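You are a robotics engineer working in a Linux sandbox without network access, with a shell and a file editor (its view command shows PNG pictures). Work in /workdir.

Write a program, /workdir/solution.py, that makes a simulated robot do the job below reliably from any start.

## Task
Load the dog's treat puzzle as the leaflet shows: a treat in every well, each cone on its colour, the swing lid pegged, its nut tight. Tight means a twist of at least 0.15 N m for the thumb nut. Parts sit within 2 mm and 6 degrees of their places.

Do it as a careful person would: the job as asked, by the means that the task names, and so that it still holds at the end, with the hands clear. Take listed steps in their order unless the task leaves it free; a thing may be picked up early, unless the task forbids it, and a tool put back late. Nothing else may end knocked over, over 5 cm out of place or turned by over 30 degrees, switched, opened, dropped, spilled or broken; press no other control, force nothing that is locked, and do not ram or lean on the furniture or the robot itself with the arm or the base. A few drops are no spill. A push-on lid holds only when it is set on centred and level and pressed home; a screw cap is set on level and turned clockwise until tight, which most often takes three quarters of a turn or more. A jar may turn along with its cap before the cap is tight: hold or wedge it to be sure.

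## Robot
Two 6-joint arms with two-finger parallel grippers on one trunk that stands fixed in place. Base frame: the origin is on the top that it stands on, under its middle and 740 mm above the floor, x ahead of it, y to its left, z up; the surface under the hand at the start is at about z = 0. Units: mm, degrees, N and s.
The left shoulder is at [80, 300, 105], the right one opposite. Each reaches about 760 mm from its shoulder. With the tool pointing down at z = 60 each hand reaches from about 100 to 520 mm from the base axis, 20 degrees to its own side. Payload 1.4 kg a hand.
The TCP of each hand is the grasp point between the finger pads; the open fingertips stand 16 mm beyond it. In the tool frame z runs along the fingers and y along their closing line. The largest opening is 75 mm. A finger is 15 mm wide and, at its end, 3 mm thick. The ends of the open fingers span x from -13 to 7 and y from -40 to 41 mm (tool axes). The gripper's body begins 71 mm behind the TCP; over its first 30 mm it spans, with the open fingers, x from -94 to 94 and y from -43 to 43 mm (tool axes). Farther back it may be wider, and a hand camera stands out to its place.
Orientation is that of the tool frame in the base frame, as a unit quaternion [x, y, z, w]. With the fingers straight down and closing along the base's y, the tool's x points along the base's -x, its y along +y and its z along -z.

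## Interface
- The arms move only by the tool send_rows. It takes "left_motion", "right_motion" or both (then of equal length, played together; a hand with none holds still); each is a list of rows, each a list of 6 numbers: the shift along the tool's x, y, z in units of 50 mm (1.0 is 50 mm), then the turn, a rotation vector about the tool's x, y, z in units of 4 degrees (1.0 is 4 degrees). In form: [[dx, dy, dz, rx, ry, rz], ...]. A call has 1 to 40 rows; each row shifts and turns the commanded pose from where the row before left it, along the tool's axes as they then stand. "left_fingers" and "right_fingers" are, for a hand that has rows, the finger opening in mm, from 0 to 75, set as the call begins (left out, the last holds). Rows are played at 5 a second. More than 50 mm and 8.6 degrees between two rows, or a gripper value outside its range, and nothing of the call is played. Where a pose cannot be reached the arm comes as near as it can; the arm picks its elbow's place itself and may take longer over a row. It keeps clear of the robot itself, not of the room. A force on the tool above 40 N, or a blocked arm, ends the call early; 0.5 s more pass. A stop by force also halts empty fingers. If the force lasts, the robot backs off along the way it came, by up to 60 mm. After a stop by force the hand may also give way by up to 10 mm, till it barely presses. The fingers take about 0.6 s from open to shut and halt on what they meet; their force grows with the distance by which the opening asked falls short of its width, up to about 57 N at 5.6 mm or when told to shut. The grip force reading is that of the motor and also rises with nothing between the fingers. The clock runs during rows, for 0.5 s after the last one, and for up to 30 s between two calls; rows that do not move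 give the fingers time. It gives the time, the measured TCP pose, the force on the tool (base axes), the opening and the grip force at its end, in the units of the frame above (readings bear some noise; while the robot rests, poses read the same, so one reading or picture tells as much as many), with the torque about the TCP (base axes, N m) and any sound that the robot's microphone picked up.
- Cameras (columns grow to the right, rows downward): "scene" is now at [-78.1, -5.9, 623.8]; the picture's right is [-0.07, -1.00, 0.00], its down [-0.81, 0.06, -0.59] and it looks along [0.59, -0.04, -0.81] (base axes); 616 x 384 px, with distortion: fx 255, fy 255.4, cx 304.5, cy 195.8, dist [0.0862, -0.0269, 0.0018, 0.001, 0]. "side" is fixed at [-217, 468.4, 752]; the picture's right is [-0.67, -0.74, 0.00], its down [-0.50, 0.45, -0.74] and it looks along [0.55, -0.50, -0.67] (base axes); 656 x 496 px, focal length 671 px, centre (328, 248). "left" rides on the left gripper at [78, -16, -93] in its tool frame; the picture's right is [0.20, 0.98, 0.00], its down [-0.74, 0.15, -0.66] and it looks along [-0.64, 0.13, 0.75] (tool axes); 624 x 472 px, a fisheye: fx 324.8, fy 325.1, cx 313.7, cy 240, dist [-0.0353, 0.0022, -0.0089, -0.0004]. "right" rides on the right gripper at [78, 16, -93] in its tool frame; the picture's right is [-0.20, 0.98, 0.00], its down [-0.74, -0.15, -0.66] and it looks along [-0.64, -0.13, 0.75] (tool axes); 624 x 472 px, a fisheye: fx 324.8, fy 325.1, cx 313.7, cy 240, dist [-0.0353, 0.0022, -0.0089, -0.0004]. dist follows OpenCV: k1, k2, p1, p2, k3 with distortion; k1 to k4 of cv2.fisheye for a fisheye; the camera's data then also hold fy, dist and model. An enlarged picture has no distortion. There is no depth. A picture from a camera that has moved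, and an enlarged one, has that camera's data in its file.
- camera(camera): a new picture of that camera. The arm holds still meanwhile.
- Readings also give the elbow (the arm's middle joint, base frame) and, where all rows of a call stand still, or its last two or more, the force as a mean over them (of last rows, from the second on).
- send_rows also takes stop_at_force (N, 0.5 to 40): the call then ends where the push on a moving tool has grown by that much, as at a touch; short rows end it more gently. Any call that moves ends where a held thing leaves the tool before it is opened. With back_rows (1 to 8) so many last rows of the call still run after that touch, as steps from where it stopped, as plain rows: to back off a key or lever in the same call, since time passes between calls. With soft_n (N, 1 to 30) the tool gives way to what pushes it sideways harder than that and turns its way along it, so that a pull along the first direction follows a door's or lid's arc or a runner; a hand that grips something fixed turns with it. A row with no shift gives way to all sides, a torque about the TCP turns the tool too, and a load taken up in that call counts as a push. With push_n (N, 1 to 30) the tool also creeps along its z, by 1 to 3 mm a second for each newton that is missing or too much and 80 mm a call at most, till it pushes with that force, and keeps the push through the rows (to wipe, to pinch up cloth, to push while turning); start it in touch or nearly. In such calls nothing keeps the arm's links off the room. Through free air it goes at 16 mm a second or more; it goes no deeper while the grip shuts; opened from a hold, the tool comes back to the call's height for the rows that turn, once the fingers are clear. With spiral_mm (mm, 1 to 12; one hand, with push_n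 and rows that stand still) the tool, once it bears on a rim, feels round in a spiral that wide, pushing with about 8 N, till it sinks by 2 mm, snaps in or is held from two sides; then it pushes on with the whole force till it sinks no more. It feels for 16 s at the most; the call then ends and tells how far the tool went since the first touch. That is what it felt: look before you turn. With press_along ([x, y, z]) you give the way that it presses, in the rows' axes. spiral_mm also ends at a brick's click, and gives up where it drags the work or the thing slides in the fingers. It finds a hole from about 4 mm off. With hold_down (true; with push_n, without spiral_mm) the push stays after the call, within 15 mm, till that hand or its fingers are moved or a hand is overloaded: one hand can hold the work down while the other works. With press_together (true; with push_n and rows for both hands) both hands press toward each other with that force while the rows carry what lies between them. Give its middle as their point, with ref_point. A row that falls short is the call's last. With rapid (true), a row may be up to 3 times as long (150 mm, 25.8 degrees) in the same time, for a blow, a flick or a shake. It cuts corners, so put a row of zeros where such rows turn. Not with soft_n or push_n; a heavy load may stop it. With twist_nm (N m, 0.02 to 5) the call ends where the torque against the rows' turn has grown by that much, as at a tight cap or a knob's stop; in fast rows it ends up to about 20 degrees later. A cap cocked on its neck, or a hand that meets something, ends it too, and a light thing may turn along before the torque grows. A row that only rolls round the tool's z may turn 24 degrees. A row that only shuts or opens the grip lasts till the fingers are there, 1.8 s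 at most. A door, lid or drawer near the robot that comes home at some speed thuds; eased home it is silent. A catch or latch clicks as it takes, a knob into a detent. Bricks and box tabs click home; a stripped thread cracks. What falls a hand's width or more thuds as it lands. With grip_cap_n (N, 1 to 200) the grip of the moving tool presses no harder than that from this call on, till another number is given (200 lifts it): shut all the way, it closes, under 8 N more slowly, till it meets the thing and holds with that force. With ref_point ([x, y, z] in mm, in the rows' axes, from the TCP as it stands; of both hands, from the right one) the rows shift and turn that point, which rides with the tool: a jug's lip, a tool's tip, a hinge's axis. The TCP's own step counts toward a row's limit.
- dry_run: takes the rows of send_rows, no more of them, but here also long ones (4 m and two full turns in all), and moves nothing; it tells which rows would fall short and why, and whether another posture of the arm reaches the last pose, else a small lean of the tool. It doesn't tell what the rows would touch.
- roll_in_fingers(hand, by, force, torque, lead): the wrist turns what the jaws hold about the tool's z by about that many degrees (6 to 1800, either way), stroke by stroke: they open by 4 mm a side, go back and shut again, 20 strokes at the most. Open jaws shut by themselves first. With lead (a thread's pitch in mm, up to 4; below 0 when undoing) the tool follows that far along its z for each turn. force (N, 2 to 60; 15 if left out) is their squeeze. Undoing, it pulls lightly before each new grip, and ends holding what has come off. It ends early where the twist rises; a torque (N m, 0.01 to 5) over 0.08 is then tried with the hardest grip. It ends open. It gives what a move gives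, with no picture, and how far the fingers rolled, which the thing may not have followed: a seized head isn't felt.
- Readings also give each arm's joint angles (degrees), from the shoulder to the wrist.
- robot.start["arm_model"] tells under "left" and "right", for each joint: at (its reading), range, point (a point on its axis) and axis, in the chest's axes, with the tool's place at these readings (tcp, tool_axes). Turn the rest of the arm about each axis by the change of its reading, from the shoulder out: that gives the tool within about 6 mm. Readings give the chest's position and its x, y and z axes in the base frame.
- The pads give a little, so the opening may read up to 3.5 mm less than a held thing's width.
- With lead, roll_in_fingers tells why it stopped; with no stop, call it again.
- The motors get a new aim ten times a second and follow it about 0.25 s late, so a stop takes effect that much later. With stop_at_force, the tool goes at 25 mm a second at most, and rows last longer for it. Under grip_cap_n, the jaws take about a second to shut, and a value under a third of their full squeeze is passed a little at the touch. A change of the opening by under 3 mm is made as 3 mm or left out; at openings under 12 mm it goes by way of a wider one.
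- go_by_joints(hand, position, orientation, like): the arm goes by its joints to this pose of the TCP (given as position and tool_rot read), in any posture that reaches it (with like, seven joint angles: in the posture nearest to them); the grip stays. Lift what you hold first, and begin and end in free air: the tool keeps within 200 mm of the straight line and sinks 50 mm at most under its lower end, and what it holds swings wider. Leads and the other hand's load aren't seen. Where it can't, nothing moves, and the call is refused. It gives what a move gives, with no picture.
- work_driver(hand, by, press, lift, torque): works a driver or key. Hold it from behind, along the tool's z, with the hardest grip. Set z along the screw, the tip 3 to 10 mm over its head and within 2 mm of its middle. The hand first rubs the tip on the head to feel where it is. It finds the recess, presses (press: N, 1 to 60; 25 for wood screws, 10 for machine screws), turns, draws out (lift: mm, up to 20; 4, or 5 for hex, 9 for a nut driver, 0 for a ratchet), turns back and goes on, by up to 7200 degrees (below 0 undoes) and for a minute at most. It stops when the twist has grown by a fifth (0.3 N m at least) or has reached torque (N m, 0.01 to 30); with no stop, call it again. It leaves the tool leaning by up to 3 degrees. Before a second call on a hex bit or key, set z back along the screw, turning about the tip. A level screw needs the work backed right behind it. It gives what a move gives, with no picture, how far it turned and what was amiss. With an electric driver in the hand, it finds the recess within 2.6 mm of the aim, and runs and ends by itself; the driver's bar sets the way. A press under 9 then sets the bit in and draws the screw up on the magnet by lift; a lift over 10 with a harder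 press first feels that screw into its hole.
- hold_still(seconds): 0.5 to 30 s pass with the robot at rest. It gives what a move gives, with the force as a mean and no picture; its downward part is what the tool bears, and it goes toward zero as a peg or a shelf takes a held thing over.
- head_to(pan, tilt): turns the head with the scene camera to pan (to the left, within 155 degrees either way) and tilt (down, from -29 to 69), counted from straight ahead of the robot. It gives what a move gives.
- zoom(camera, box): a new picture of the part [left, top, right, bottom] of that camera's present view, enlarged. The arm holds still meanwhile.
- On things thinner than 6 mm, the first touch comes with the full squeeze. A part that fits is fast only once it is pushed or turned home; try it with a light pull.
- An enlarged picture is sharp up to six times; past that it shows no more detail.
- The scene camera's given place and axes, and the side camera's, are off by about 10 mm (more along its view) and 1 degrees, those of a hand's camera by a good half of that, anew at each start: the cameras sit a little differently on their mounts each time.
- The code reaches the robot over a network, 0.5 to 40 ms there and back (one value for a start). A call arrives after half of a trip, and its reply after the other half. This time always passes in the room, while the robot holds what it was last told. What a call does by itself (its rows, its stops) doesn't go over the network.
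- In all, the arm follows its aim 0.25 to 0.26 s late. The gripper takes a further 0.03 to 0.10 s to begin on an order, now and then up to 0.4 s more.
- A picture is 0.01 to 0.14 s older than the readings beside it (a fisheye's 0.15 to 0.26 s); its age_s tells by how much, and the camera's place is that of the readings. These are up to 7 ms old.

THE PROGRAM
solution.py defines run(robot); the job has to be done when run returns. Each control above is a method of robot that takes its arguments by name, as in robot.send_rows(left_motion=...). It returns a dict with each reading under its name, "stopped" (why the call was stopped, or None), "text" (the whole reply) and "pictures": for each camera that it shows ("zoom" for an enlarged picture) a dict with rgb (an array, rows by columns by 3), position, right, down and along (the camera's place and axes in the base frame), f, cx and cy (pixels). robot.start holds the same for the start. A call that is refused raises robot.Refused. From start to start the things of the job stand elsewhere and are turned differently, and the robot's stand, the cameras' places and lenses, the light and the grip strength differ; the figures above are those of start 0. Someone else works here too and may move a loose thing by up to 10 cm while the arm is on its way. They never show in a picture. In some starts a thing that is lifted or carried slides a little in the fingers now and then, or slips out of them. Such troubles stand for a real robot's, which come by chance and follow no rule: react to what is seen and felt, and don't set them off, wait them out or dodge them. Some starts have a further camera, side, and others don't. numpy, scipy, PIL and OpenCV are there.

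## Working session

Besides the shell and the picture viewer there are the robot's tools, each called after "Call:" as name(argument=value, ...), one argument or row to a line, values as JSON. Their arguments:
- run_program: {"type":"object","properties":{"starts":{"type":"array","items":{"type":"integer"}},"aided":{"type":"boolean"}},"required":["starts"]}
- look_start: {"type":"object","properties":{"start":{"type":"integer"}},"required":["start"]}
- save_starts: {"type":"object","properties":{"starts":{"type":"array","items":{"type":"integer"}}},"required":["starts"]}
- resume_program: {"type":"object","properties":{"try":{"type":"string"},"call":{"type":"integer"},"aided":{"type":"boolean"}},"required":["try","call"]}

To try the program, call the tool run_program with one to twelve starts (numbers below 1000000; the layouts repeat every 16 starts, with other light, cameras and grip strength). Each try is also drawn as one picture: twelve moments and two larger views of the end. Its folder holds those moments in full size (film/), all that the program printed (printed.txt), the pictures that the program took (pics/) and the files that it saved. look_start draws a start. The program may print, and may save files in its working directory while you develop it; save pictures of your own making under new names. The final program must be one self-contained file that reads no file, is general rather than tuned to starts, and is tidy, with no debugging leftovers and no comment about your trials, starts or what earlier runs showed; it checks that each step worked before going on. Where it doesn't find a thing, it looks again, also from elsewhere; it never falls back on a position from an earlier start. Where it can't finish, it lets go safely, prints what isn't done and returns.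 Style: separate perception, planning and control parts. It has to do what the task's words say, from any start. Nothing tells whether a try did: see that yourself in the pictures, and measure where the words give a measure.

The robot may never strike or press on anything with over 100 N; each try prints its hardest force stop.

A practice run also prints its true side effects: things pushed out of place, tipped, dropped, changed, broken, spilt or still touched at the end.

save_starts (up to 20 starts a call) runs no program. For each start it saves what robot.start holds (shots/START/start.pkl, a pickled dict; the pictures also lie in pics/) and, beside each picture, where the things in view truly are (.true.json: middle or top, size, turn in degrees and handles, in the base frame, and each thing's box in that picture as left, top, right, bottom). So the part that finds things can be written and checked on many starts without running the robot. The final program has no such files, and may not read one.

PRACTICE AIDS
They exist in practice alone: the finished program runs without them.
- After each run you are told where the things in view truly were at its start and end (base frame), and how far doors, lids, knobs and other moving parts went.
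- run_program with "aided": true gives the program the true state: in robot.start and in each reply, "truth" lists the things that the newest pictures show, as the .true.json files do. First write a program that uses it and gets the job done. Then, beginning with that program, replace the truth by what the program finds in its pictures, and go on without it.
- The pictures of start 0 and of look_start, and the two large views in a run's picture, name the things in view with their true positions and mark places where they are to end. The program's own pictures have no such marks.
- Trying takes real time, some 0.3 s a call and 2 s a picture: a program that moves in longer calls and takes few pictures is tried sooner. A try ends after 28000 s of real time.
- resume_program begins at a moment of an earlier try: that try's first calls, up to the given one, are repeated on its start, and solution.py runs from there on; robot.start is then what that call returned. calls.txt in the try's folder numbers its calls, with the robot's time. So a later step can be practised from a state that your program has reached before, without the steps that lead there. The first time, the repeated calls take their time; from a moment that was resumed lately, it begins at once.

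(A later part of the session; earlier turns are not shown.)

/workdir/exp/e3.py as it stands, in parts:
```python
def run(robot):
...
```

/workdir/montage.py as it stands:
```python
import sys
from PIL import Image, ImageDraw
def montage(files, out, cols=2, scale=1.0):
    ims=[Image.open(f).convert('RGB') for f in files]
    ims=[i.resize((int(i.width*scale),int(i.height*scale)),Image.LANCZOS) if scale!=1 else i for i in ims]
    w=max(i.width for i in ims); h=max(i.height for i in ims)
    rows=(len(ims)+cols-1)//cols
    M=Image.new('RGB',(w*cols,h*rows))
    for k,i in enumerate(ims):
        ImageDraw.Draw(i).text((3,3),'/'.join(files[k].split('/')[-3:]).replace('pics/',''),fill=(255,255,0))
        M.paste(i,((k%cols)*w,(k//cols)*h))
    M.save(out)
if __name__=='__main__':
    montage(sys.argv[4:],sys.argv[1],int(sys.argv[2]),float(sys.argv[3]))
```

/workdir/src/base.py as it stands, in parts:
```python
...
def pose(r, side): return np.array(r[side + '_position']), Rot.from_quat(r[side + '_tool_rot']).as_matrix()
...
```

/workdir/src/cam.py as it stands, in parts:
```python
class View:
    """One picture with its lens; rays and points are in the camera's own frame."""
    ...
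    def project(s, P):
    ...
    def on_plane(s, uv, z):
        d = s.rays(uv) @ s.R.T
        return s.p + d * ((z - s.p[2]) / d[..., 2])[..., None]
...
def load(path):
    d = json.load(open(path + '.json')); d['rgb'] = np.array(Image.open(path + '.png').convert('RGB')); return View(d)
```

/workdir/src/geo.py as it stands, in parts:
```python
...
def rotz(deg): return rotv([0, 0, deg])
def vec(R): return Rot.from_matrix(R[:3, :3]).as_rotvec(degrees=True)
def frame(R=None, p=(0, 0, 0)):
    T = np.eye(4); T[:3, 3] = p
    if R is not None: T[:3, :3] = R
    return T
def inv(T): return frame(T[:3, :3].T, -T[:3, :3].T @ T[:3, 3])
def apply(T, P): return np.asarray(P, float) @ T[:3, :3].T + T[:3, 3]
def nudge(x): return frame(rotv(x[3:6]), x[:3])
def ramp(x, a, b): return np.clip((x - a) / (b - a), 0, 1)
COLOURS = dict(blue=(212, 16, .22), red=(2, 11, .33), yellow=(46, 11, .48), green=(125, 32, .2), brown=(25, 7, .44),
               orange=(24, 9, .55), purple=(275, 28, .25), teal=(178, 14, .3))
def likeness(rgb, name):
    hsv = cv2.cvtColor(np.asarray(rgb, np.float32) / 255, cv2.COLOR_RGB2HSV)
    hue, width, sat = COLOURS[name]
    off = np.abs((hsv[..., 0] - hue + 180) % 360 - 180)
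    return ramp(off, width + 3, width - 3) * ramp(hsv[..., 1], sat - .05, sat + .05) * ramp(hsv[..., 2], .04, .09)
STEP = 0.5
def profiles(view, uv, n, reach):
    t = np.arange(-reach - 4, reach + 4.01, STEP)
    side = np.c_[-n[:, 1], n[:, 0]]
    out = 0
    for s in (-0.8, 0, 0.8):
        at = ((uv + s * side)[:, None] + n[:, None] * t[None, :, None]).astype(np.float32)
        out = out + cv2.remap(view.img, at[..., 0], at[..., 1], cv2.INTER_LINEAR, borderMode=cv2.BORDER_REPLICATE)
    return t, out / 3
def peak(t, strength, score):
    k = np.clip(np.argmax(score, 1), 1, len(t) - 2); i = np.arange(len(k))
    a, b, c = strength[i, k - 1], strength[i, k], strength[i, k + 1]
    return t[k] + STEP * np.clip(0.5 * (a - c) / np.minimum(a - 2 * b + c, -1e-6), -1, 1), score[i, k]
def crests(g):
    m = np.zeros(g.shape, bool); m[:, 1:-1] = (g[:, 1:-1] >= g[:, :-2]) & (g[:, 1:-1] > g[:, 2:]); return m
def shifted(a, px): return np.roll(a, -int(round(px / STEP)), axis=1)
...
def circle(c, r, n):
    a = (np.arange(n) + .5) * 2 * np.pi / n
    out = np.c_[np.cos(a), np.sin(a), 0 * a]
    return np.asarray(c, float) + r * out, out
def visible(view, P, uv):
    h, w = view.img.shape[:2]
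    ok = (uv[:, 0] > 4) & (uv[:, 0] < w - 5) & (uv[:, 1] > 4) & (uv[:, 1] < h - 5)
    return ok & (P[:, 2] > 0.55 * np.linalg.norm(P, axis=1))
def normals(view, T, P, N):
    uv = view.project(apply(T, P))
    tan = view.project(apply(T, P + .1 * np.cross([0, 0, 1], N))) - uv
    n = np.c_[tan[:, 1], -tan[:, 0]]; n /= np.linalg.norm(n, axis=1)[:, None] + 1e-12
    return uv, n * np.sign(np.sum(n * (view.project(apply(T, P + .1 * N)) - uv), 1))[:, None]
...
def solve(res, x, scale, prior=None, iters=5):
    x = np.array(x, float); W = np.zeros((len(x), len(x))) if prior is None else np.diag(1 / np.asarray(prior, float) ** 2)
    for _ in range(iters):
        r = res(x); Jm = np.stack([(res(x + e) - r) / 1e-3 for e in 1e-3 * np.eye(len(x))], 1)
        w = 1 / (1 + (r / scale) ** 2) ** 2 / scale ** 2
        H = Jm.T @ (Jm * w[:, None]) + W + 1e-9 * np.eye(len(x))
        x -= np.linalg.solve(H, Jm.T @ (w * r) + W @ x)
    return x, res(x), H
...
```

```bash
cd /workdir; cat runs/006_start4/printed.txt | cut -c1-400; ls runs/006_start4/pics | grep png | tr '\n' ' '
```

```text
left 75 74.9
left 40 40.0
left 0 0.0
right 75 74.9
right 40 40.0
right 0 0.0
[141, 333, 24] 0 0 [-22.15 -29.71 149.59  60.13  90.     0.01] 7 left hand would fall short: row 6, 7 (row 6: the arm would meet the robot's body; short by 25.0 mm and 0.0 degrees; no clear posture reaches the last pose from here; it does with the tool turned by [12.0, 28.0, 0.0] degrees about the base axes)
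[141, 333, 24] 0 90 [-48.89 -40.31 153.66  66.65  90.    63.27] 8 left hand would fall short: row 7, 8 (row 7: the arm would meet the robot's body; short by 12.0 mm and 9.0 degrees; no clear posture reaches the last pose from here)
[141, 333, 24] 10 0 [-22.16 -16.96 145.2   61.76  90.     0.01] 7 left hand would fall short: row 6, 7 (row 6: the arm would meet the robot's body; short by 6.0 mm and 1.0 degrees; no clear posture reaches the last pose from here; it does with the tool turned by [-11.0, 28.0, 0.0] degrees about the base axes)
[141, 333, 24] 20 0 [-22.16  -5.03 140.68  64.35  90.     0.01] 7 left hand would fall short: row 7 (row 7: the arm would meet the robot's body; short by 34.0 mm and 0.0 degrees; no clear posture reaches the last pose from here; it does with the tool turned by [-26.0, 12.0, 7.0] degrees about the base axes)
[141, 333, 24] 30 0 [-22.16   6.22 136.15  67.64  89.99   0.  ] 7 left hand would fall short: row 7 (row 7: the arm would meet the robot's body; short by 16.0 mm and 0.0 degrees; no clear posture reaches the last pose from here; it does with the tool turned by [-13.0, 6.0, 5.0] degrees about the base axes)
[141, 333, 24] 15 60 [-51.8  -17.6  147.55  63.07  82.48  29.51] 7 left hand would fall short: row 7 (row 7: the arm would meet the robot's body; short by 29.0 mm and 0.0 degrees; no clear posture reaches the last pose from here; it does with the tool turned by [-18.0, 23.0, -6.0] degrees about the base axes)
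[141, 333, 24] 20 45 [-46.04  -8.79 143.74  63.8   82.92  19.96] 7 left hand would fall short: row 7 (row 7: the arm would meet the robot's body; short by 12.0 mm and 0.0 degrees; no clear posture reaches the last pose from here; it does with the tool turned by [-6.0, 13.0, -4.0] degrees about the base axes)
[9, 224, 24] 0 0 [123.88 -28.5  149.02  59.49  90.     0.01] 10 left hand would fall short: row 6, 7, 8, 9, 10 (row 6: the arm would meet the robot's body; short by 51.0 mm and 14.0 degrees; no clear posture reaches the last pose from here)
[9, 224, 24] 0 90 [ 98.17 -39.1  153.27  65.83  90.    64.3 ] 11 left hand would fall short: row 6, 7, 8, 9, 10, 11 (row 6: the arm would meet the robot's body; short by 51.0 mm and 14.0 degrees; no clear posture reaches the last pose from here)
[9, 224, 24] 10 0 [123.87 -15.9  144.49  61.41  90.     0.01] 10 left hand would fall short: row 6, 7, 8, 9, 10 (row 6: the arm would meet the robot's body; short by 51.0 mm and 14.0 degrees; no clear posture reaches the last pose from here)
[9, 224, 24] 20 0 [123.87  -4.1  139.84  64.26  90.     0.01] 10 left hand would fall short: row 6, 7, 8, 9, 10 (row 6: the arm would meet the robot's body; short by 51.0 mm and 14.0 degrees; no clear posture reaches the last pose from here)
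[9, 224, 24] 30 0 [123.87   7.03 135.21  67.76  89.99   0.  ] 10 left hand would fall short: row 6, 7, 8, 9, 10 (row 6: the arm would meet the robot's body; short by 51.0 mm and 14.0 degrees; no clear posture reaches the last pose from here)
[9, 224, 24] 15 60 [ 94.98 -16.68 146.94  62.66  82.31  30.25] 10 left hand would fall short: row 6, 7, 8, 9, 10 (row 6: the arm would meet the robot's body; short by 51.0 mm and 14.0 degrees; no clear posture reaches the last pose from here)
[9, 224, 24] 20 45 [100.53  -7.92 143.02  63.59  82.74  20.47] 10 left hand would fall short: row 6, 7, 8, 9, 10 (row 6: the arm would meet the robot's body; short by 51.0 mm and 14.0 degrees; no clear posture reaches the last pose from here)
[113, 205, 24] 0 0 [ 60.85 -23.55 146.46  57.09  90.     0.01] 6 left hand would fall short: row 5, 6 (row 5: the arm would meet the robot's body; short by 6.0 mm and 0.0 degrees; no clear posture reaches the last pose from here; it does with the tool turned by [26.0, 15.0, 0.0] degrees about the base axes)
[113, 205, 24] 0 90 [ 38.8  -34.03 151.43  62.6   90.    67.96] 8 left hand would fall short: row 8 (row 8: the arm would meet the robot's body; short by 45.0 mm and 0.0 degrees; no clear posture reaches the last pose from here)
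[113, 205, 24] 10 0 [ 60.85 -11.53 141.32  60.21  90.     0.01] 6 left hand would fall short: row 6 (row 6: the arm would meet the robot's body; short by 33.0 mm and 0.0 degrees; no clear posture reaches the last pose from here; it does with the tool turned by [14.0, -4.0, -2.0] degrees about the base axes)
[113, 205, 24] 20 0 [ 60.85  -0.26 136.18  64.08  90.     0.  ] 6 left hand would fall short: row 6 (row 6: the arm would meet the robot's body; short by 13.0 mm and 0.0 degrees; no clear posture reaches the last pose from here; it does with the tool turned by [4.0, 14.0, 4.0] degrees about the base axes)
[113, 205, 24] 30 0 [ 60.85  10.42 131.14  68.44  90.     0.  ] 6 every row is in reach
[113, 205, 24] 15 60 [ 34.8  -12.85 144.23  61.15  81.69  33.04] 7 every row is in reach
[113, 205, 24] 20 45 [ 39.56  -4.28 139.82  62.88  82.09  22.43] 7 every row is in reach
000_left.png 000_right.png 000_scene.png 000_side.png 002_left.png 003_zoom.png 005_left.png 006_zoom.png 009_left.png 010_zoom.png 014_right.png 015_zoom.png 017_right.png 018_zoom.png 020_right.png 021_zoom.png 026_right.png 027_zoom.png 032_right.png 033_zoom.png 037_right.png 038_zoom.png 043_right.png 044_zoom.png 051_left.png 052_zoom.png 056_left.png 057_zoom.png 090_scene.png 092_scene.png 
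```

```bash
cd /workdir; python3 montage.py tmp/m.png 3 0.8 runs/006_start4/pics/{003,006,010,027,033,038,044,052,057}_zoom.png;  python3 montage.py tmp/m2.png 2 1 runs/006_start11/pics/*_scene.png runs/006_start4/pics/092_scene.png
```

```text
(no output)
```

View /workdir/tmp/m.png

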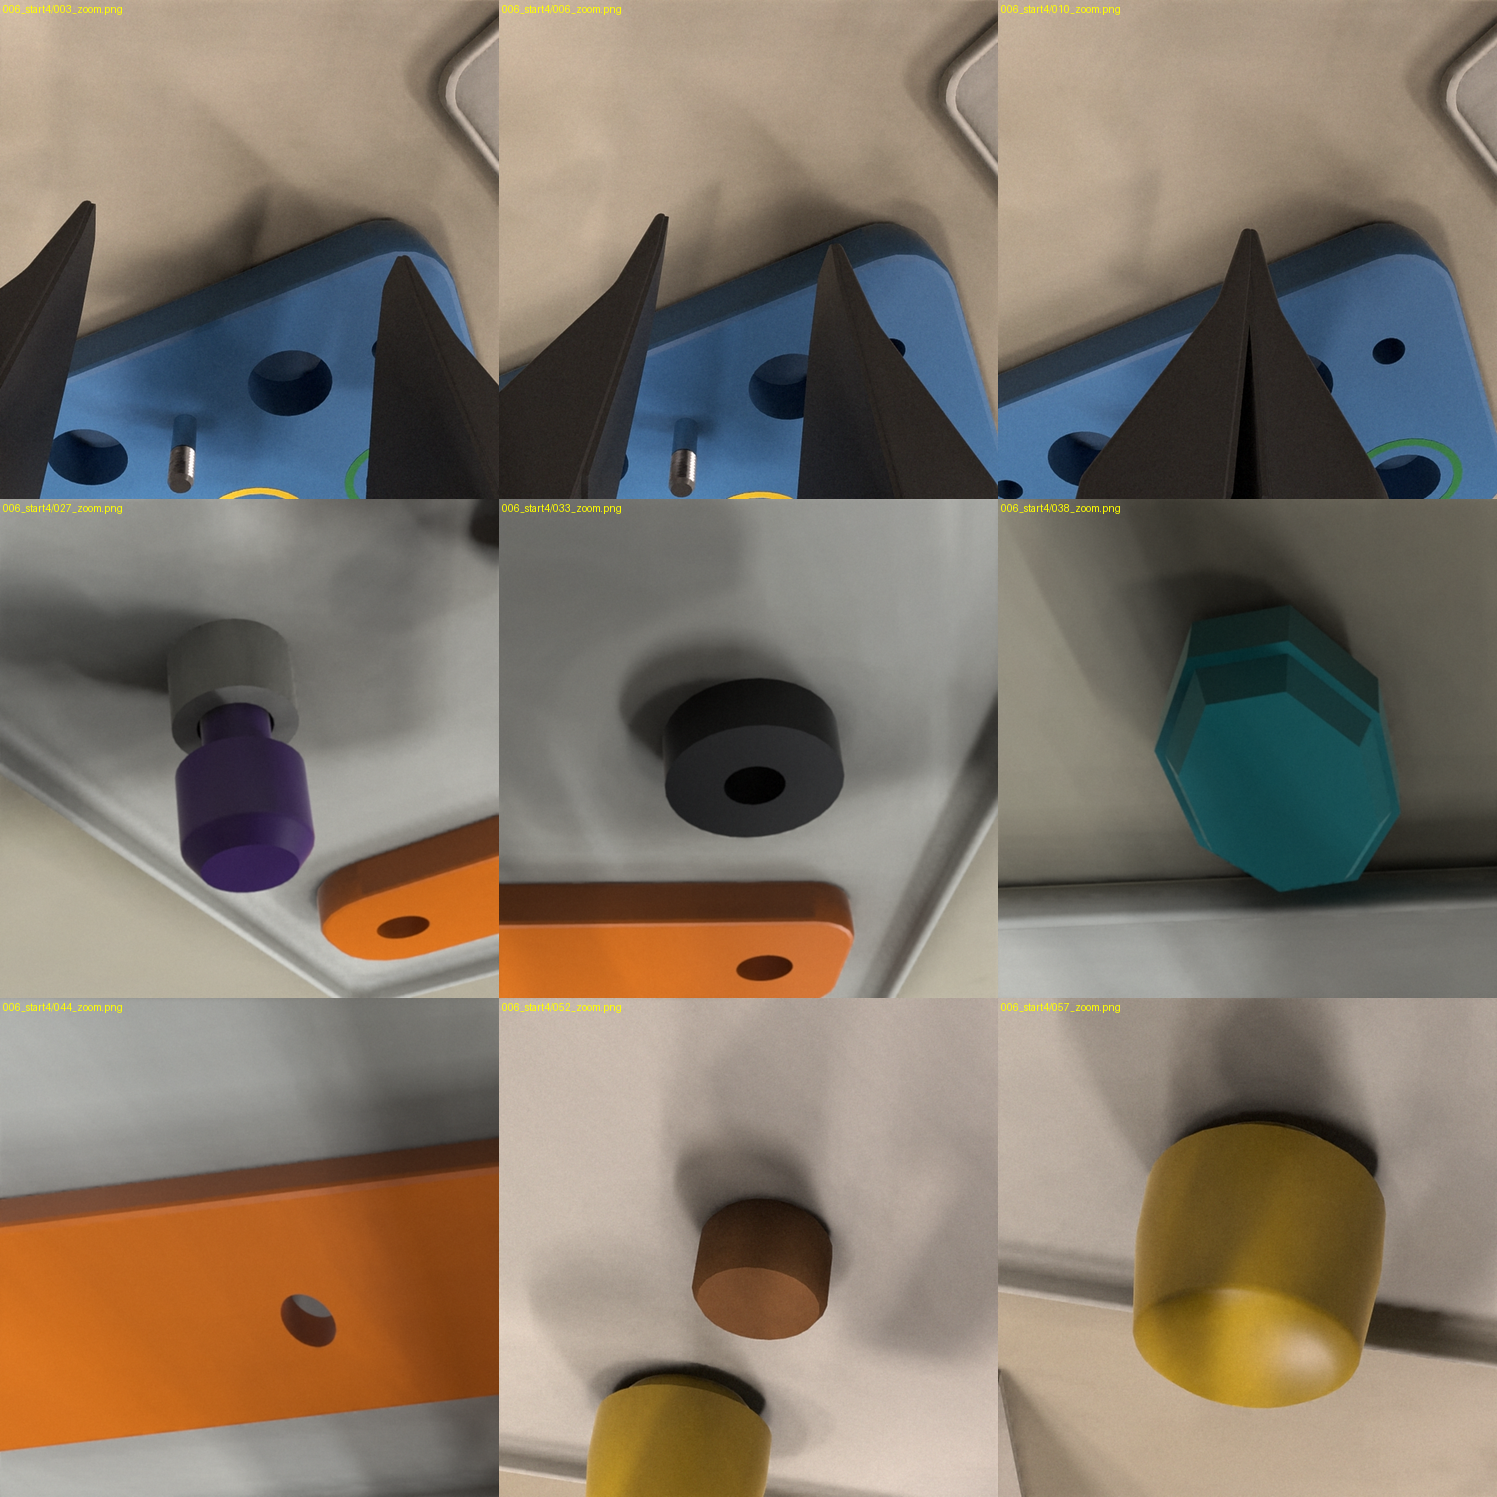

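View /workdir/tmp/m2.png

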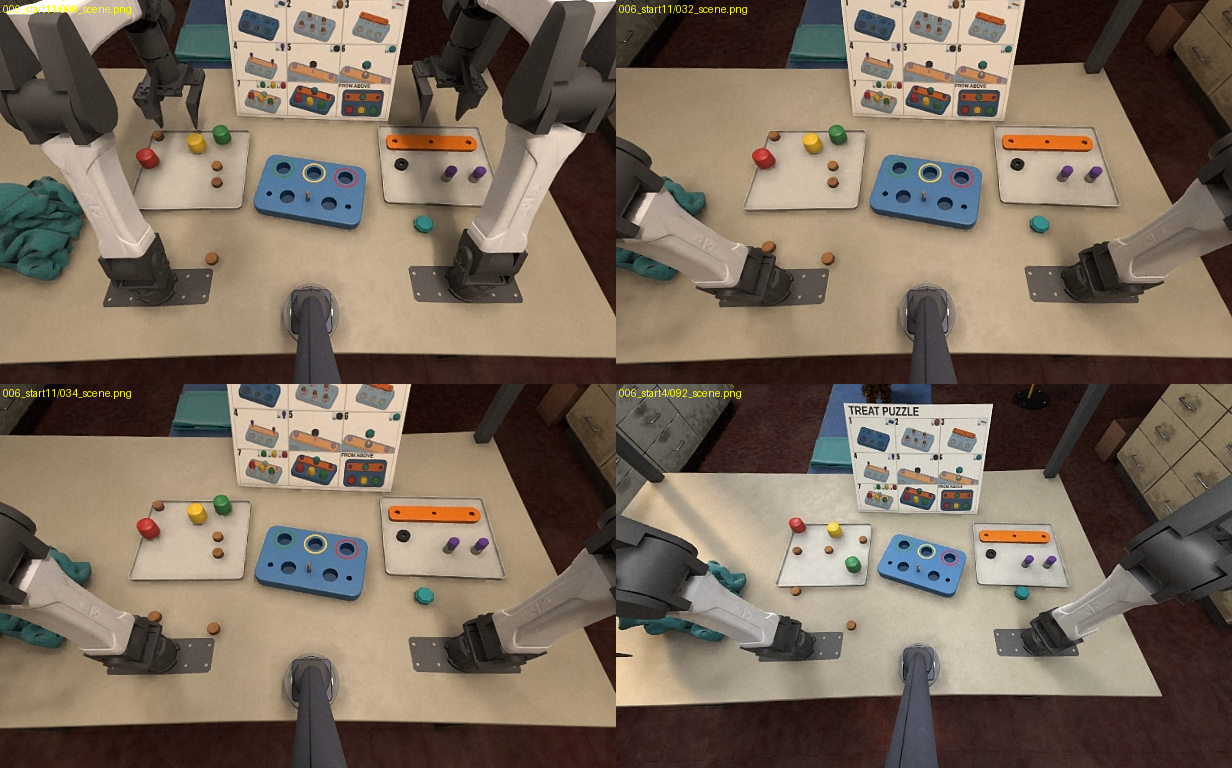

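```bash
cd /workdir; cat > src/part.py <<'EOF'
def turned(profile, n=48):
    a = np.arange(n) * 2 * np.pi / n
    return np.vstack([np.c_[r * np.cos(a), r * np.sin(a), z + 0 * a] for r, z in profile])
def outline(view, T, verts, count=120):
    """Points of a convex solid that form its outline, with their pixels and outward normals."""
    Pc = apply(T, verts); w = Pc.mean(0); w /= np.linalg.norm(w)
    u = np.cross([0, 1, 0], w); u /= np.linalg.norm(u)
    flat = np.c_[Pc @ u, Pc @ np.cross(w, u)] / (Pc @ w)[:, None]
    k = cv2.convexHull((flat * 1000).astype(np.float32), returnPoints=False).ravel(); k = np.r_[k, k[0]]
    s = np.r_[0, np.cumsum(np.linalg.norm(np.diff(flat[k], axis=0), axis=1))]
    at = (np.arange(count) + .5) / count * s[-1]; j = np.searchsorted(s, at) - 1
    a, b = verts[k[j]], verts[k[j + 1]]
    P = a + (b - a) * ((at - s[j]) / (s[j + 1] - s[j]))[:, None]
    uv = view.project(apply(T, P)); d = view.project(apply(T, P + .01 * (b - a))) - uv
    n = np.c_[d[:, 1], -d[:, 0]]; n /= np.linalg.norm(n, axis=1)[:, None] + 1e-12
    return P, uv, n * np.sign(np.sum(n * (uv - uv.mean(0))))
def band(a, lo, hi):
    ks = np.linspace(lo, hi, 3); return sum(shifted(a, k) for k in ks) / 3
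def part_edges(view, uv, n, colour, reach):
    """n points out of the part."""
    t, prof = profiles(view, uv, n, reach)
    g = gaussian_filter1d(prof, 0.9 / STEP, axis=1, order=1) / STEP
    if colour in COLOURS:
        m = likeness(prof, colour); g = np.linalg.norm(g, axis=2)
        gate = band(m, -4, -2) * (1 - band(m, 2, 4))
        rel = g / (prof.mean(2) + 25)
    else:
        g = g.mean(2); rel = g / (prof.mean(2) + 15)
        inner = shifted(prof, -3)
        gate = ramp(inner.max(2) - inner.min(2), 30, 18) if colour == 'black' else 1
    score = np.minimum(rel / .04, 1 + .5 * rel) * gate * crests(g) * (np.abs(t) <= reach) * (1 - .4 * np.abs(t) / reach)
    d, s = peak(t, g, score)
    return d, s > .35
def match_part(view, T, verts, colour, reach, count=120):
    P, uv, n = outline(view, T, verts, count)
    v = visible(view, apply(T, P), uv)
    d, ok = part_edges(view, uv, n, colour, reach); ok &= v
    return P[ok], (uv + d[:, None] * n)[ok], n[ok]
def draw(view, T, verts, tgt=None):
    im = view.rgb.copy(); P, uv, n = outline(view, T, verts, 300)
    for p in uv: cv2.circle(im, tuple(np.round(p).astype(int).tolist()), 0, (255, 255, 255), -1)
    if tgt is not None:
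        for p in tgt: cv2.circle(im, tuple(np.round(p).astype(int).tolist()), 1, (255, 0, 255), -1)
    return im
EOF
cat > tmp/fit4.py <<'EOF'
for f in('base','geo','cam','part'): exec(open(f'src/{f}.py').read())
M={'027':('purple',lambda g:turned([(11-g[3],g[0]),(11,g[0]+g[3]),(11,g[1]),(g[2],42)]),[21,37,8,1.],[293,-330,4]),
'033':('black',lambda g:turned([(16,0),(16,g[0])]),[10.],[334,-232,4]),
'038':('teal',lambda g:turned([(20,0),(20,g[0]),(g[1],g[2])],8),[14,18,21.],[194,-296,0]),
'052':('brown',lambda g:turned([(12.4,0),(12.4,g[0])]),[15.],[356,380,4]),
'057':('yellow',lambda g:turned([(22,g[0]),(g[1],g[2]),(g[3],40)]),[4,18.5,38,14.],[428,272,4])}
ims=[]
for k,(col,fn,g0,c) in M.items():
    v=load(f'runs/006_start4/pics/{k}_zoom'); g=np.array(g0,float)
    m=likeness(v.img,col) if col!='black' else (v.img.mean(2)<62)*1.
    nn,lab,stt,cen=cv2.connectedComponentsWithStats((cv2.GaussianBlur(m,(0,0),2)>.5).astype(np.uint8))
    i=1+np.argmin([np.linalg.norm(cen[j]-312)+1e4*(stt[j,4]<3000) for j in range(1,nn)])
    zc=fn(g)[:,2].mean(); p=v.on_plane(cen[i],c[2]+zc)-[0,0,zc]
    T=inv(v.T)@frame(rotz(-65),p)
    for reach in (20,14,8,5,3,3,3):
        P,tgt,n=match_part(v,T,fn(g),col,reach,200)
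        V=fn(g)
        def res(x):
            Vx=fn(g+x[6:]); Tx=T@nudge(x)
            _,uv,nr=outline(v,Tx,Vx,1500); j=np.argmin(((tgt[:,None]-uv[None])**2).sum(2),1)
            return np.sum((uv[j]-tgt)*nr[j],1)
        x,r,H=solve(res,np.zeros(6+len(g)),reach*.4,[10,10,10,.3,.3,10]+[.05 if reach>10 else 1]*len(g),3)
        T=T@nudge(x); g=g+x[6:]
    W=v.T@T
    print(k,col,g,len(r),np.median(np.abs(r)).round(2),W[:3,3]-c,W[:3,2])
    ims.append(draw(v,T,fn(g),tgt)[100:540,130:530])
Image.fromarray(np.hstack(ims)).save('tmp/m.png')
EOF
python3 tmp/fit4.py
```

```text
027 purple [23.01 37.89  8.02  0.85] 136 0.08 [ -5.03 -63.92  -0.36] [0. 0. 1.]
033 black [10.18] 198 0.12 [-0.    0.32 -0.96] [ 0.01 -0.01  1.  ]
038 teal [14.16 21.83 20.28] 130 0.24 [  6.34  -3.47 -16.34] [0. 0. 1.]
052 brown [12.49] 195 0.36 [  7.45 -94.74  -0.84] [-0.02 -0.01  1.  ]
057 yellow [ 4.03 18.28 37.98 14.  ] 100 0.68 [-1.95  0.88  0.96] [-0.02 -0.02  1.  ]
```

View /workdir/tmp/m.png

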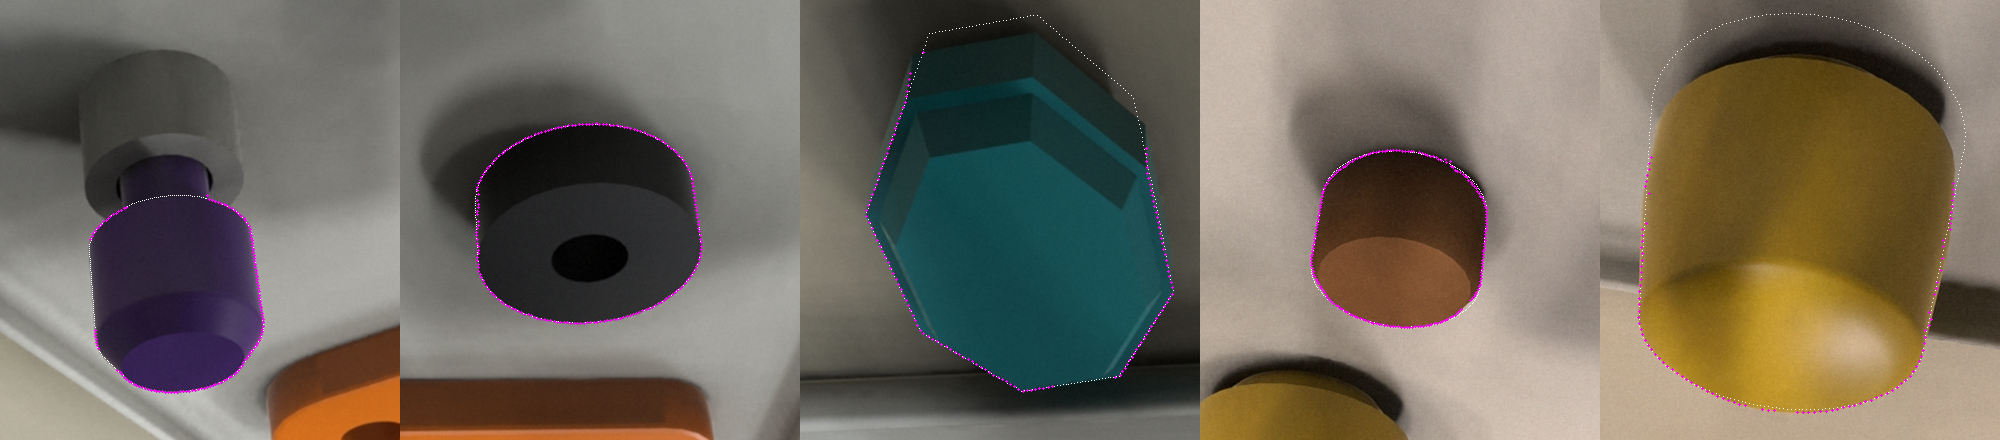

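```bash
cd /workdir; cat > tmp/fit5.py <<'EOF'
for f in('base','geo','cam','part'): exec(open(f'src/{f}.py').read())
import glob
from scipy.optimize import least_squares
def tip(view,guess,up):
    g=cv2.GaussianBlur(view.img.max(2),(0,0),.8); px=view.f[0]/135
    Y,X=np.mgrid[:g.shape[0],:g.shape[1]]
    near=np.hypot(X-guess[0],Y-guess[1])<22*px
    dark=np.percentile(g[near],4); m=((g<dark*1.25+.3*(np.percentile(g[near],70)-dark))&near).astype(np.uint8)
    m=cv2.morphologyEx(m,cv2.MORPH_OPEN,np.ones((3,3)))
    n,lab,st,_=cv2.connectedComponentsWithStats(m); k=1+np.argmax(st[1:,4]); pts=np.c_[X[lab==k],Y[lab==k]]
    s=pts@up; e=np.sort(s)[-4:].mean(); sel=pts[s>e-1.2*px]; c=sel.mean(0)
    return c+up*(e-c@up)
for run in('006_start4','006_start11','006_start27'):
    Z=sorted(glob.glob(f'runs/{run}/pics/*_zoom.png'))[:6]
    for side,zs in(('left',Z[:3]),('right',Z[3:])):
        st=pickle.load(open('shots/%d/start.pkl'%(int(run[9:])%16),'rb')); M0=inv(frame(pose(st,side)[1],pose(st,side)[0]))@View(st['pictures'][side]).T
        rays=[];ys=[]
        for z,w in zip(zs,(75,40,0)):
            v=load(z[:-4])
            for s in((-1,1) if w else (0,)):
                a=v.project(apply(inv(M0),[[2,s*(w/2+1),16],[2,s*(w/2+1),17]])); up=(a[1]-a[0])/np.linalg.norm(a[1]-a[0])
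                rays.append(M0[:3,:3]@v.rays(tip(v,a[0],up))); ys.append([s*w/2,s])
        rays=np.array(rays); ys=np.array(ys)
        def res(x):
            P=np.c_[0*ys[:,0],ys[:,0]+ys[:,1]*x[3],16+0*ys[:,0]]-x[:3]
            return np.cross(P,rays).ravel()
        s=least_squares(res,np.r_[M0[:3,3],1.])
        # zoom vs fisheye
        n=int(zs[0].split('/')[-1][:3]); F=load(f'runs/{run}/pics/{n-1:03d}_{side}'); v=load(zs[0][:-4])
        Y,X=np.mgrid[120:320:.5,190:440:.5]; uv=v.project(F.rays(np.stack([X,Y],-1))).astype(np.float32)
        A=cv2.remap(cv2.GaussianBlur(v.img.mean(2),(0,0),1),uv[...,0],uv[...,1],cv2.INTER_LINEAR); Bm=cv2.remap(F.img.mean(2),X.astype(np.float32),Y.astype(np.float32),cv2.INTER_LINEAR)
        W=np.eye(2,3,dtype=np.float32); cv2.findTransformECC(A,Bm,W,cv2.MOTION_AFFINE,(3,100,1e-6),None,3)
        print(run,side,'cam-nominal (cam axes)',M0[:3,:3].T@(s.x[:3]-M0[:3,3]),'tool',s.x[:3]-M0[:3,3],'half',s.x[3].round(2),'res',np.abs(s.fun).max().round(2),'| shift',(W@[250,200,1]-[250,200])/2,np.diag(W).round(4).tolist(), v.f[0])
print(M0)
EOF
python3 tmp/fit5.py
```

```text
006_start4 left cam-nominal (cam axes) [-2.67 -5.3  73.  ] tool [-43.56   6.38  58.53] half -14.85 res 5.79 | shift [-0.17  0.15] [1.0013999938964844, 0.9965000152587891] 691.8
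006_start4 right cam-nominal (cam axes) [ 1.62 -1.21 63.1 ] tool [-40.02  -6.55  48.38] half -12.88 res 7.05 | shift [-0.24 -0.03] [1.0006999969482422, 0.9959999918937683] 691.8
006_start11 left cam-nominal (cam axes) [-3.82 -1.87 53.22] tool [-33.59   3.05  41.39] half -14.22 res 5.46 | shift [-0.22  0.06] [1.0010000467300415, 0.9976999759674072] 691.8
006_start11 right cam-nominal (cam axes) [5.17 8.49 1.32] tool [-8.16  3.61 -4.58] half 0.23 res 2.8 | shift [-0.25 -0.12] [1.000599980354309, 0.9986000061035156] 691.8
006_start27 left cam-nominal (cam axes) [-4.15  4.18 48.15] tool [-34.87   2.97  33.59] half -11.12 res 3.01 | shift [-0.25  0.18] [1.0012999773025513, 0.9958000183105469] 691.8
006_start27 right cam-nominal (cam axes) [ 0.82  2.88 21.34] tool [-16.04  -2.49  14.18] half -0.48 res 3.37 | shift [-0.26 -0.16] [1.0006999969482422, 0.9973999857902527] 691.8
[[ -0.2   -0.74  -0.64  77.56]
 [  0.98  -0.15  -0.13  15.12]
 [  0.    -0.66   0.75 -93.28]
 [  0.     0.     0.     1.  ]]
```

```bash
cd /workdir; python3 - <<'EOF'
s=open('tmp/fit5.py').read()
a=s.index('def tip'); b=s.index("for run in")
s=s[:a]+'''def tip(view,guess,up):
    img=cv2.GaussianBlur(view.img,(0,0),.8); px=view.f[0]/135
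    g=img.max(2)+2*np.maximum(img[...,2]-img[...,0],0)
    Y,X=np.mgrid[:g.shape[0],:g.shape[1]]
    near=np.hypot(X-guess[0],Y-guess[1])<22*px
    dark=np.percentile(g[near],3); m=((g<dark*1.25+.25*(np.percentile(g[near],70)-dark))&near).astype(np.uint8)
    m=cv2.morphologyEx(m,cv2.MORPH_OPEN,np.ones((3,3)))
    n,lab,st,_=cv2.connectedComponentsWithStats(m); k=1+np.argmax(st[1:,4]); pts=np.c_[X[lab==k],Y[lab==k]]
    s=pts@up; e=np.sort(s)[-4:].mean(); sel=pts[s>e-1.2*px]; c=sel.mean(0); c=c+up*(e-c@up)
    im=view.rgb.copy(); im[(lab==k)&(cv2.erode((lab==k).astype(np.uint8),np.ones((3,3)))==0)]=255; x,y=c.astype(int); CR.append(cv2.resize(im[y-20:y+40,x-25:x+25],None,fx=2,fy=2))
    return c
CR=[]
'''+s[b:]+"\nImage.fromarray(np.vstack([np.hstack(CR[:15]),np.hstack(CR[15:])])).save('tmp/m.png')"
open('tmp/fit5.py','w').write(s)
EOF
python3 tmp/fit5.py | cut -d'|' -f1
```

```text
006_start4 left cam-nominal (cam axes) [-2.43 -2.08 46.24] tool [-28.69   3.52  36.24] half -9.11 res 5.43 
006_start4 right cam-nominal (cam axes) [ 1.4 -1.1 62.7] tool [-39.81  -6.73  48.  ] half -12.44 res 7.31 
006_start11 left cam-nominal (cam axes) [-2.89 -2.53 60.42] tool [-37.54   4.81  47.26] half -14.69 res 4.8 
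006_start11 right cam-nominal (cam axes) [5.54 7.72 4.86] tool [-9.94  3.62 -1.41] half -0.46 res 2.39 
006_start27 left cam-nominal (cam axes) [-3.97  4.06 49.19] tool [-35.41   3.26  34.45] half -11.1 res 3.22 
006_start27 right cam-nominal (cam axes) [ 3.78  2.86 26.66] tool [-20.04  -0.3   18.21] half -4.69 res 6.01 
[[ -0.2   -0.74  -0.64  77.56]
 [  0.98  -0.15  -0.13  15.12]
 [  0.    -0.66   0.75 -93.28]
 [  0.     0.     0.     1.  ]]
```

View /workdir/tmp/m.png

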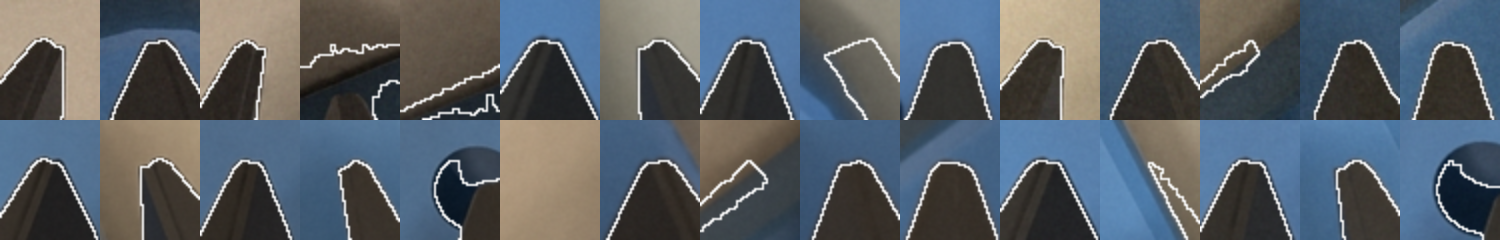

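```bash
cd /workdir; cat > tmp/fit6.py <<'EOF'
for f in('base','geo','cam','part'): exec(open(f'src/{f}.py').read())
from scipy.optimize import least_squares
out=pickle.load(open('tmp/fit1.pkl','rb'))
CR=[]
def tip(g,guess,up):
    K=4; R=48
    x0,y0=np.round(guess).astype(int)-R
    c=cv2.resize(g[y0:y0+2*R,x0:x0+2*R],None,fx=K,fy=K,interpolation=cv2.INTER_CUBIC)
    lo,hi=np.percentile(c,[4,75]); m=(c<lo+.5*(hi-lo)).astype(np.uint8)
    n,lab,st,_=cv2.connectedComponentsWithStats(m); k=1+np.argmax(st[1:,4]); Y,X=np.nonzero(lab==k); pts=(np.c_[X,Y]+.5)/K-.5+[x0,y0]
    s=pts@up; e=np.sort(s)[-6:].mean(); p=pts[s>e-3].mean(0); p=p+up*(e-p@up)
    im=np.clip(c,0,255).astype(np.uint8); x,y=((p-[x0,y0]+.5)*K).astype(int); im[y-1:y+1,x-1:x+1]=255; CR.append(im[y-30:y+70,x-50:x+50])
    return p
for run,(L,st) in out.items():
  for side in('right','left'):
    E=[e for e in L if e['side']==side and e['tag']=='pose']
    M0=np.mean([inv(frame(*pose(e['r'],side)[::-1]))@load(e['f']).T for e in E],0)
    for sub in(E[:5],E[5:10],E[10:15]):
        V=[load(e['f']) for e in sub]; v=V[0]; g=np.max([cv2.GaussianBlur(x.img.max(2),(0,0),.6) for x in V],0)
        rays=[]
        for s in(-1,1):
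            a=v.project(apply(inv(M0),[[0,s*38.5,16],[0,s*38.5,17]])); up=(a[1]-a[0])/np.linalg.norm(a[1]-a[0])
            rays.append(M0[:3,:3]@v.rays(tip(g,a[0],up)))
        s=least_squares(lambda x:np.cross(np.array([[0,-38.5,16],[0,38.5,16]])-x,rays).ravel(),M0[:3,3])
        print(run,side,'cam axes',M0[:3,:3].T@(s.x-M0[:3,3]),'tool',s.x-M0[:3,3],'res',np.abs(s.fun).max().round(2))
    print(M0[:3,3],vec(M0))
Image.fromarray(np.vstack([np.hstack(CR[:18]),np.hstack(CR[18:])])).save('tmp/m.png')
EOF
python3 tmp/fit6.py
```

```text
005_start11 right cam axes [ 4.26  9.38 -2.5 ] tool [-6.18  3.08 -8.05] res 0.65
005_start11 right cam axes [ 4.19  9.37 -2.51] tool [-6.15  3.02 -8.04] res 0.38
005_start11 right cam axes [ 4.36  9.53 -2.7 ] tool [-6.18  3.18 -8.29] res 0.61
[ 78.24  15.76 -93.43] [-29.49 -36.2   96.75]
005_start11 left cam axes [-1.97  2.64 -3.54] tool [-0.07 -1.99 -4.4 ] res 0.3
005_start11 left cam axes [-1.94  2.79 -3.69] tool [-0.08 -1.96 -4.62] res 0.38
005_start11 left cam axes [-1.96  2.6  -3.55] tool [-0.04 -1.99 -4.38] res 0.28
[ 77.53 -16.88 -93.4 ] [-34.37 -28.    74.63]
005_start4 right cam axes [2.64 3.94 5.26] tool [-6.83  1.29  1.37] res 0.12
005_start4 right cam axes [2.68 4.01 4.94] tool [-6.68  1.37  1.08] res 0.09
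005_start4 right cam axes [2.63 3.96 5.02] tool [-6.69  1.31  1.18] res 0.17
[ 77.12  16.22 -93.36] [-29.6  -36.21  96.75]
005_start4 left cam axes [-0.6  3.3 -0.4] tool [-2.31 -0.14 -2.46] res 0.02
005_start4 left cam axes [-0.62  3.36 -0.31] tool [-2.41 -0.13 -2.44] res 0.06
005_start4 left cam axes [-0.66  3.26 -0.03] tool [-2.52 -0.15 -2.16] res 0.11
[ 77.42 -15.56 -93.38] [-34.35 -27.88  74.65]
005_start27 right cam axes [-0.17  3.21 14.38] tool [-11.57  -2.59   8.74] res 0.12
005_start27 right cam axes [-0.13  3.26 14.46] tool [-11.66  -2.57   8.78] res 0.03
005_start27 right cam axes [-0.14  3.3  14.24] tool [-11.56  -2.56   8.58] res 0.01
[ 77.32  15.38 -93.21] [-29.43 -36.24  96.89]
005_start27 left cam axes [-1.38  8.79 15.39] tool [-16.67   2.02   5.84] res 0.28
005_start27 left cam axes [-1.57  8.74 15.86] tool [-16.98   1.89   6.22] res 0.33
005_start27 left cam axes [-1.43  8.66 15.44] tool [-16.61   1.96   5.95] res 0.16
[ 76.77 -16.16 -93.34] [-34.31 -28.02  74.73]
```

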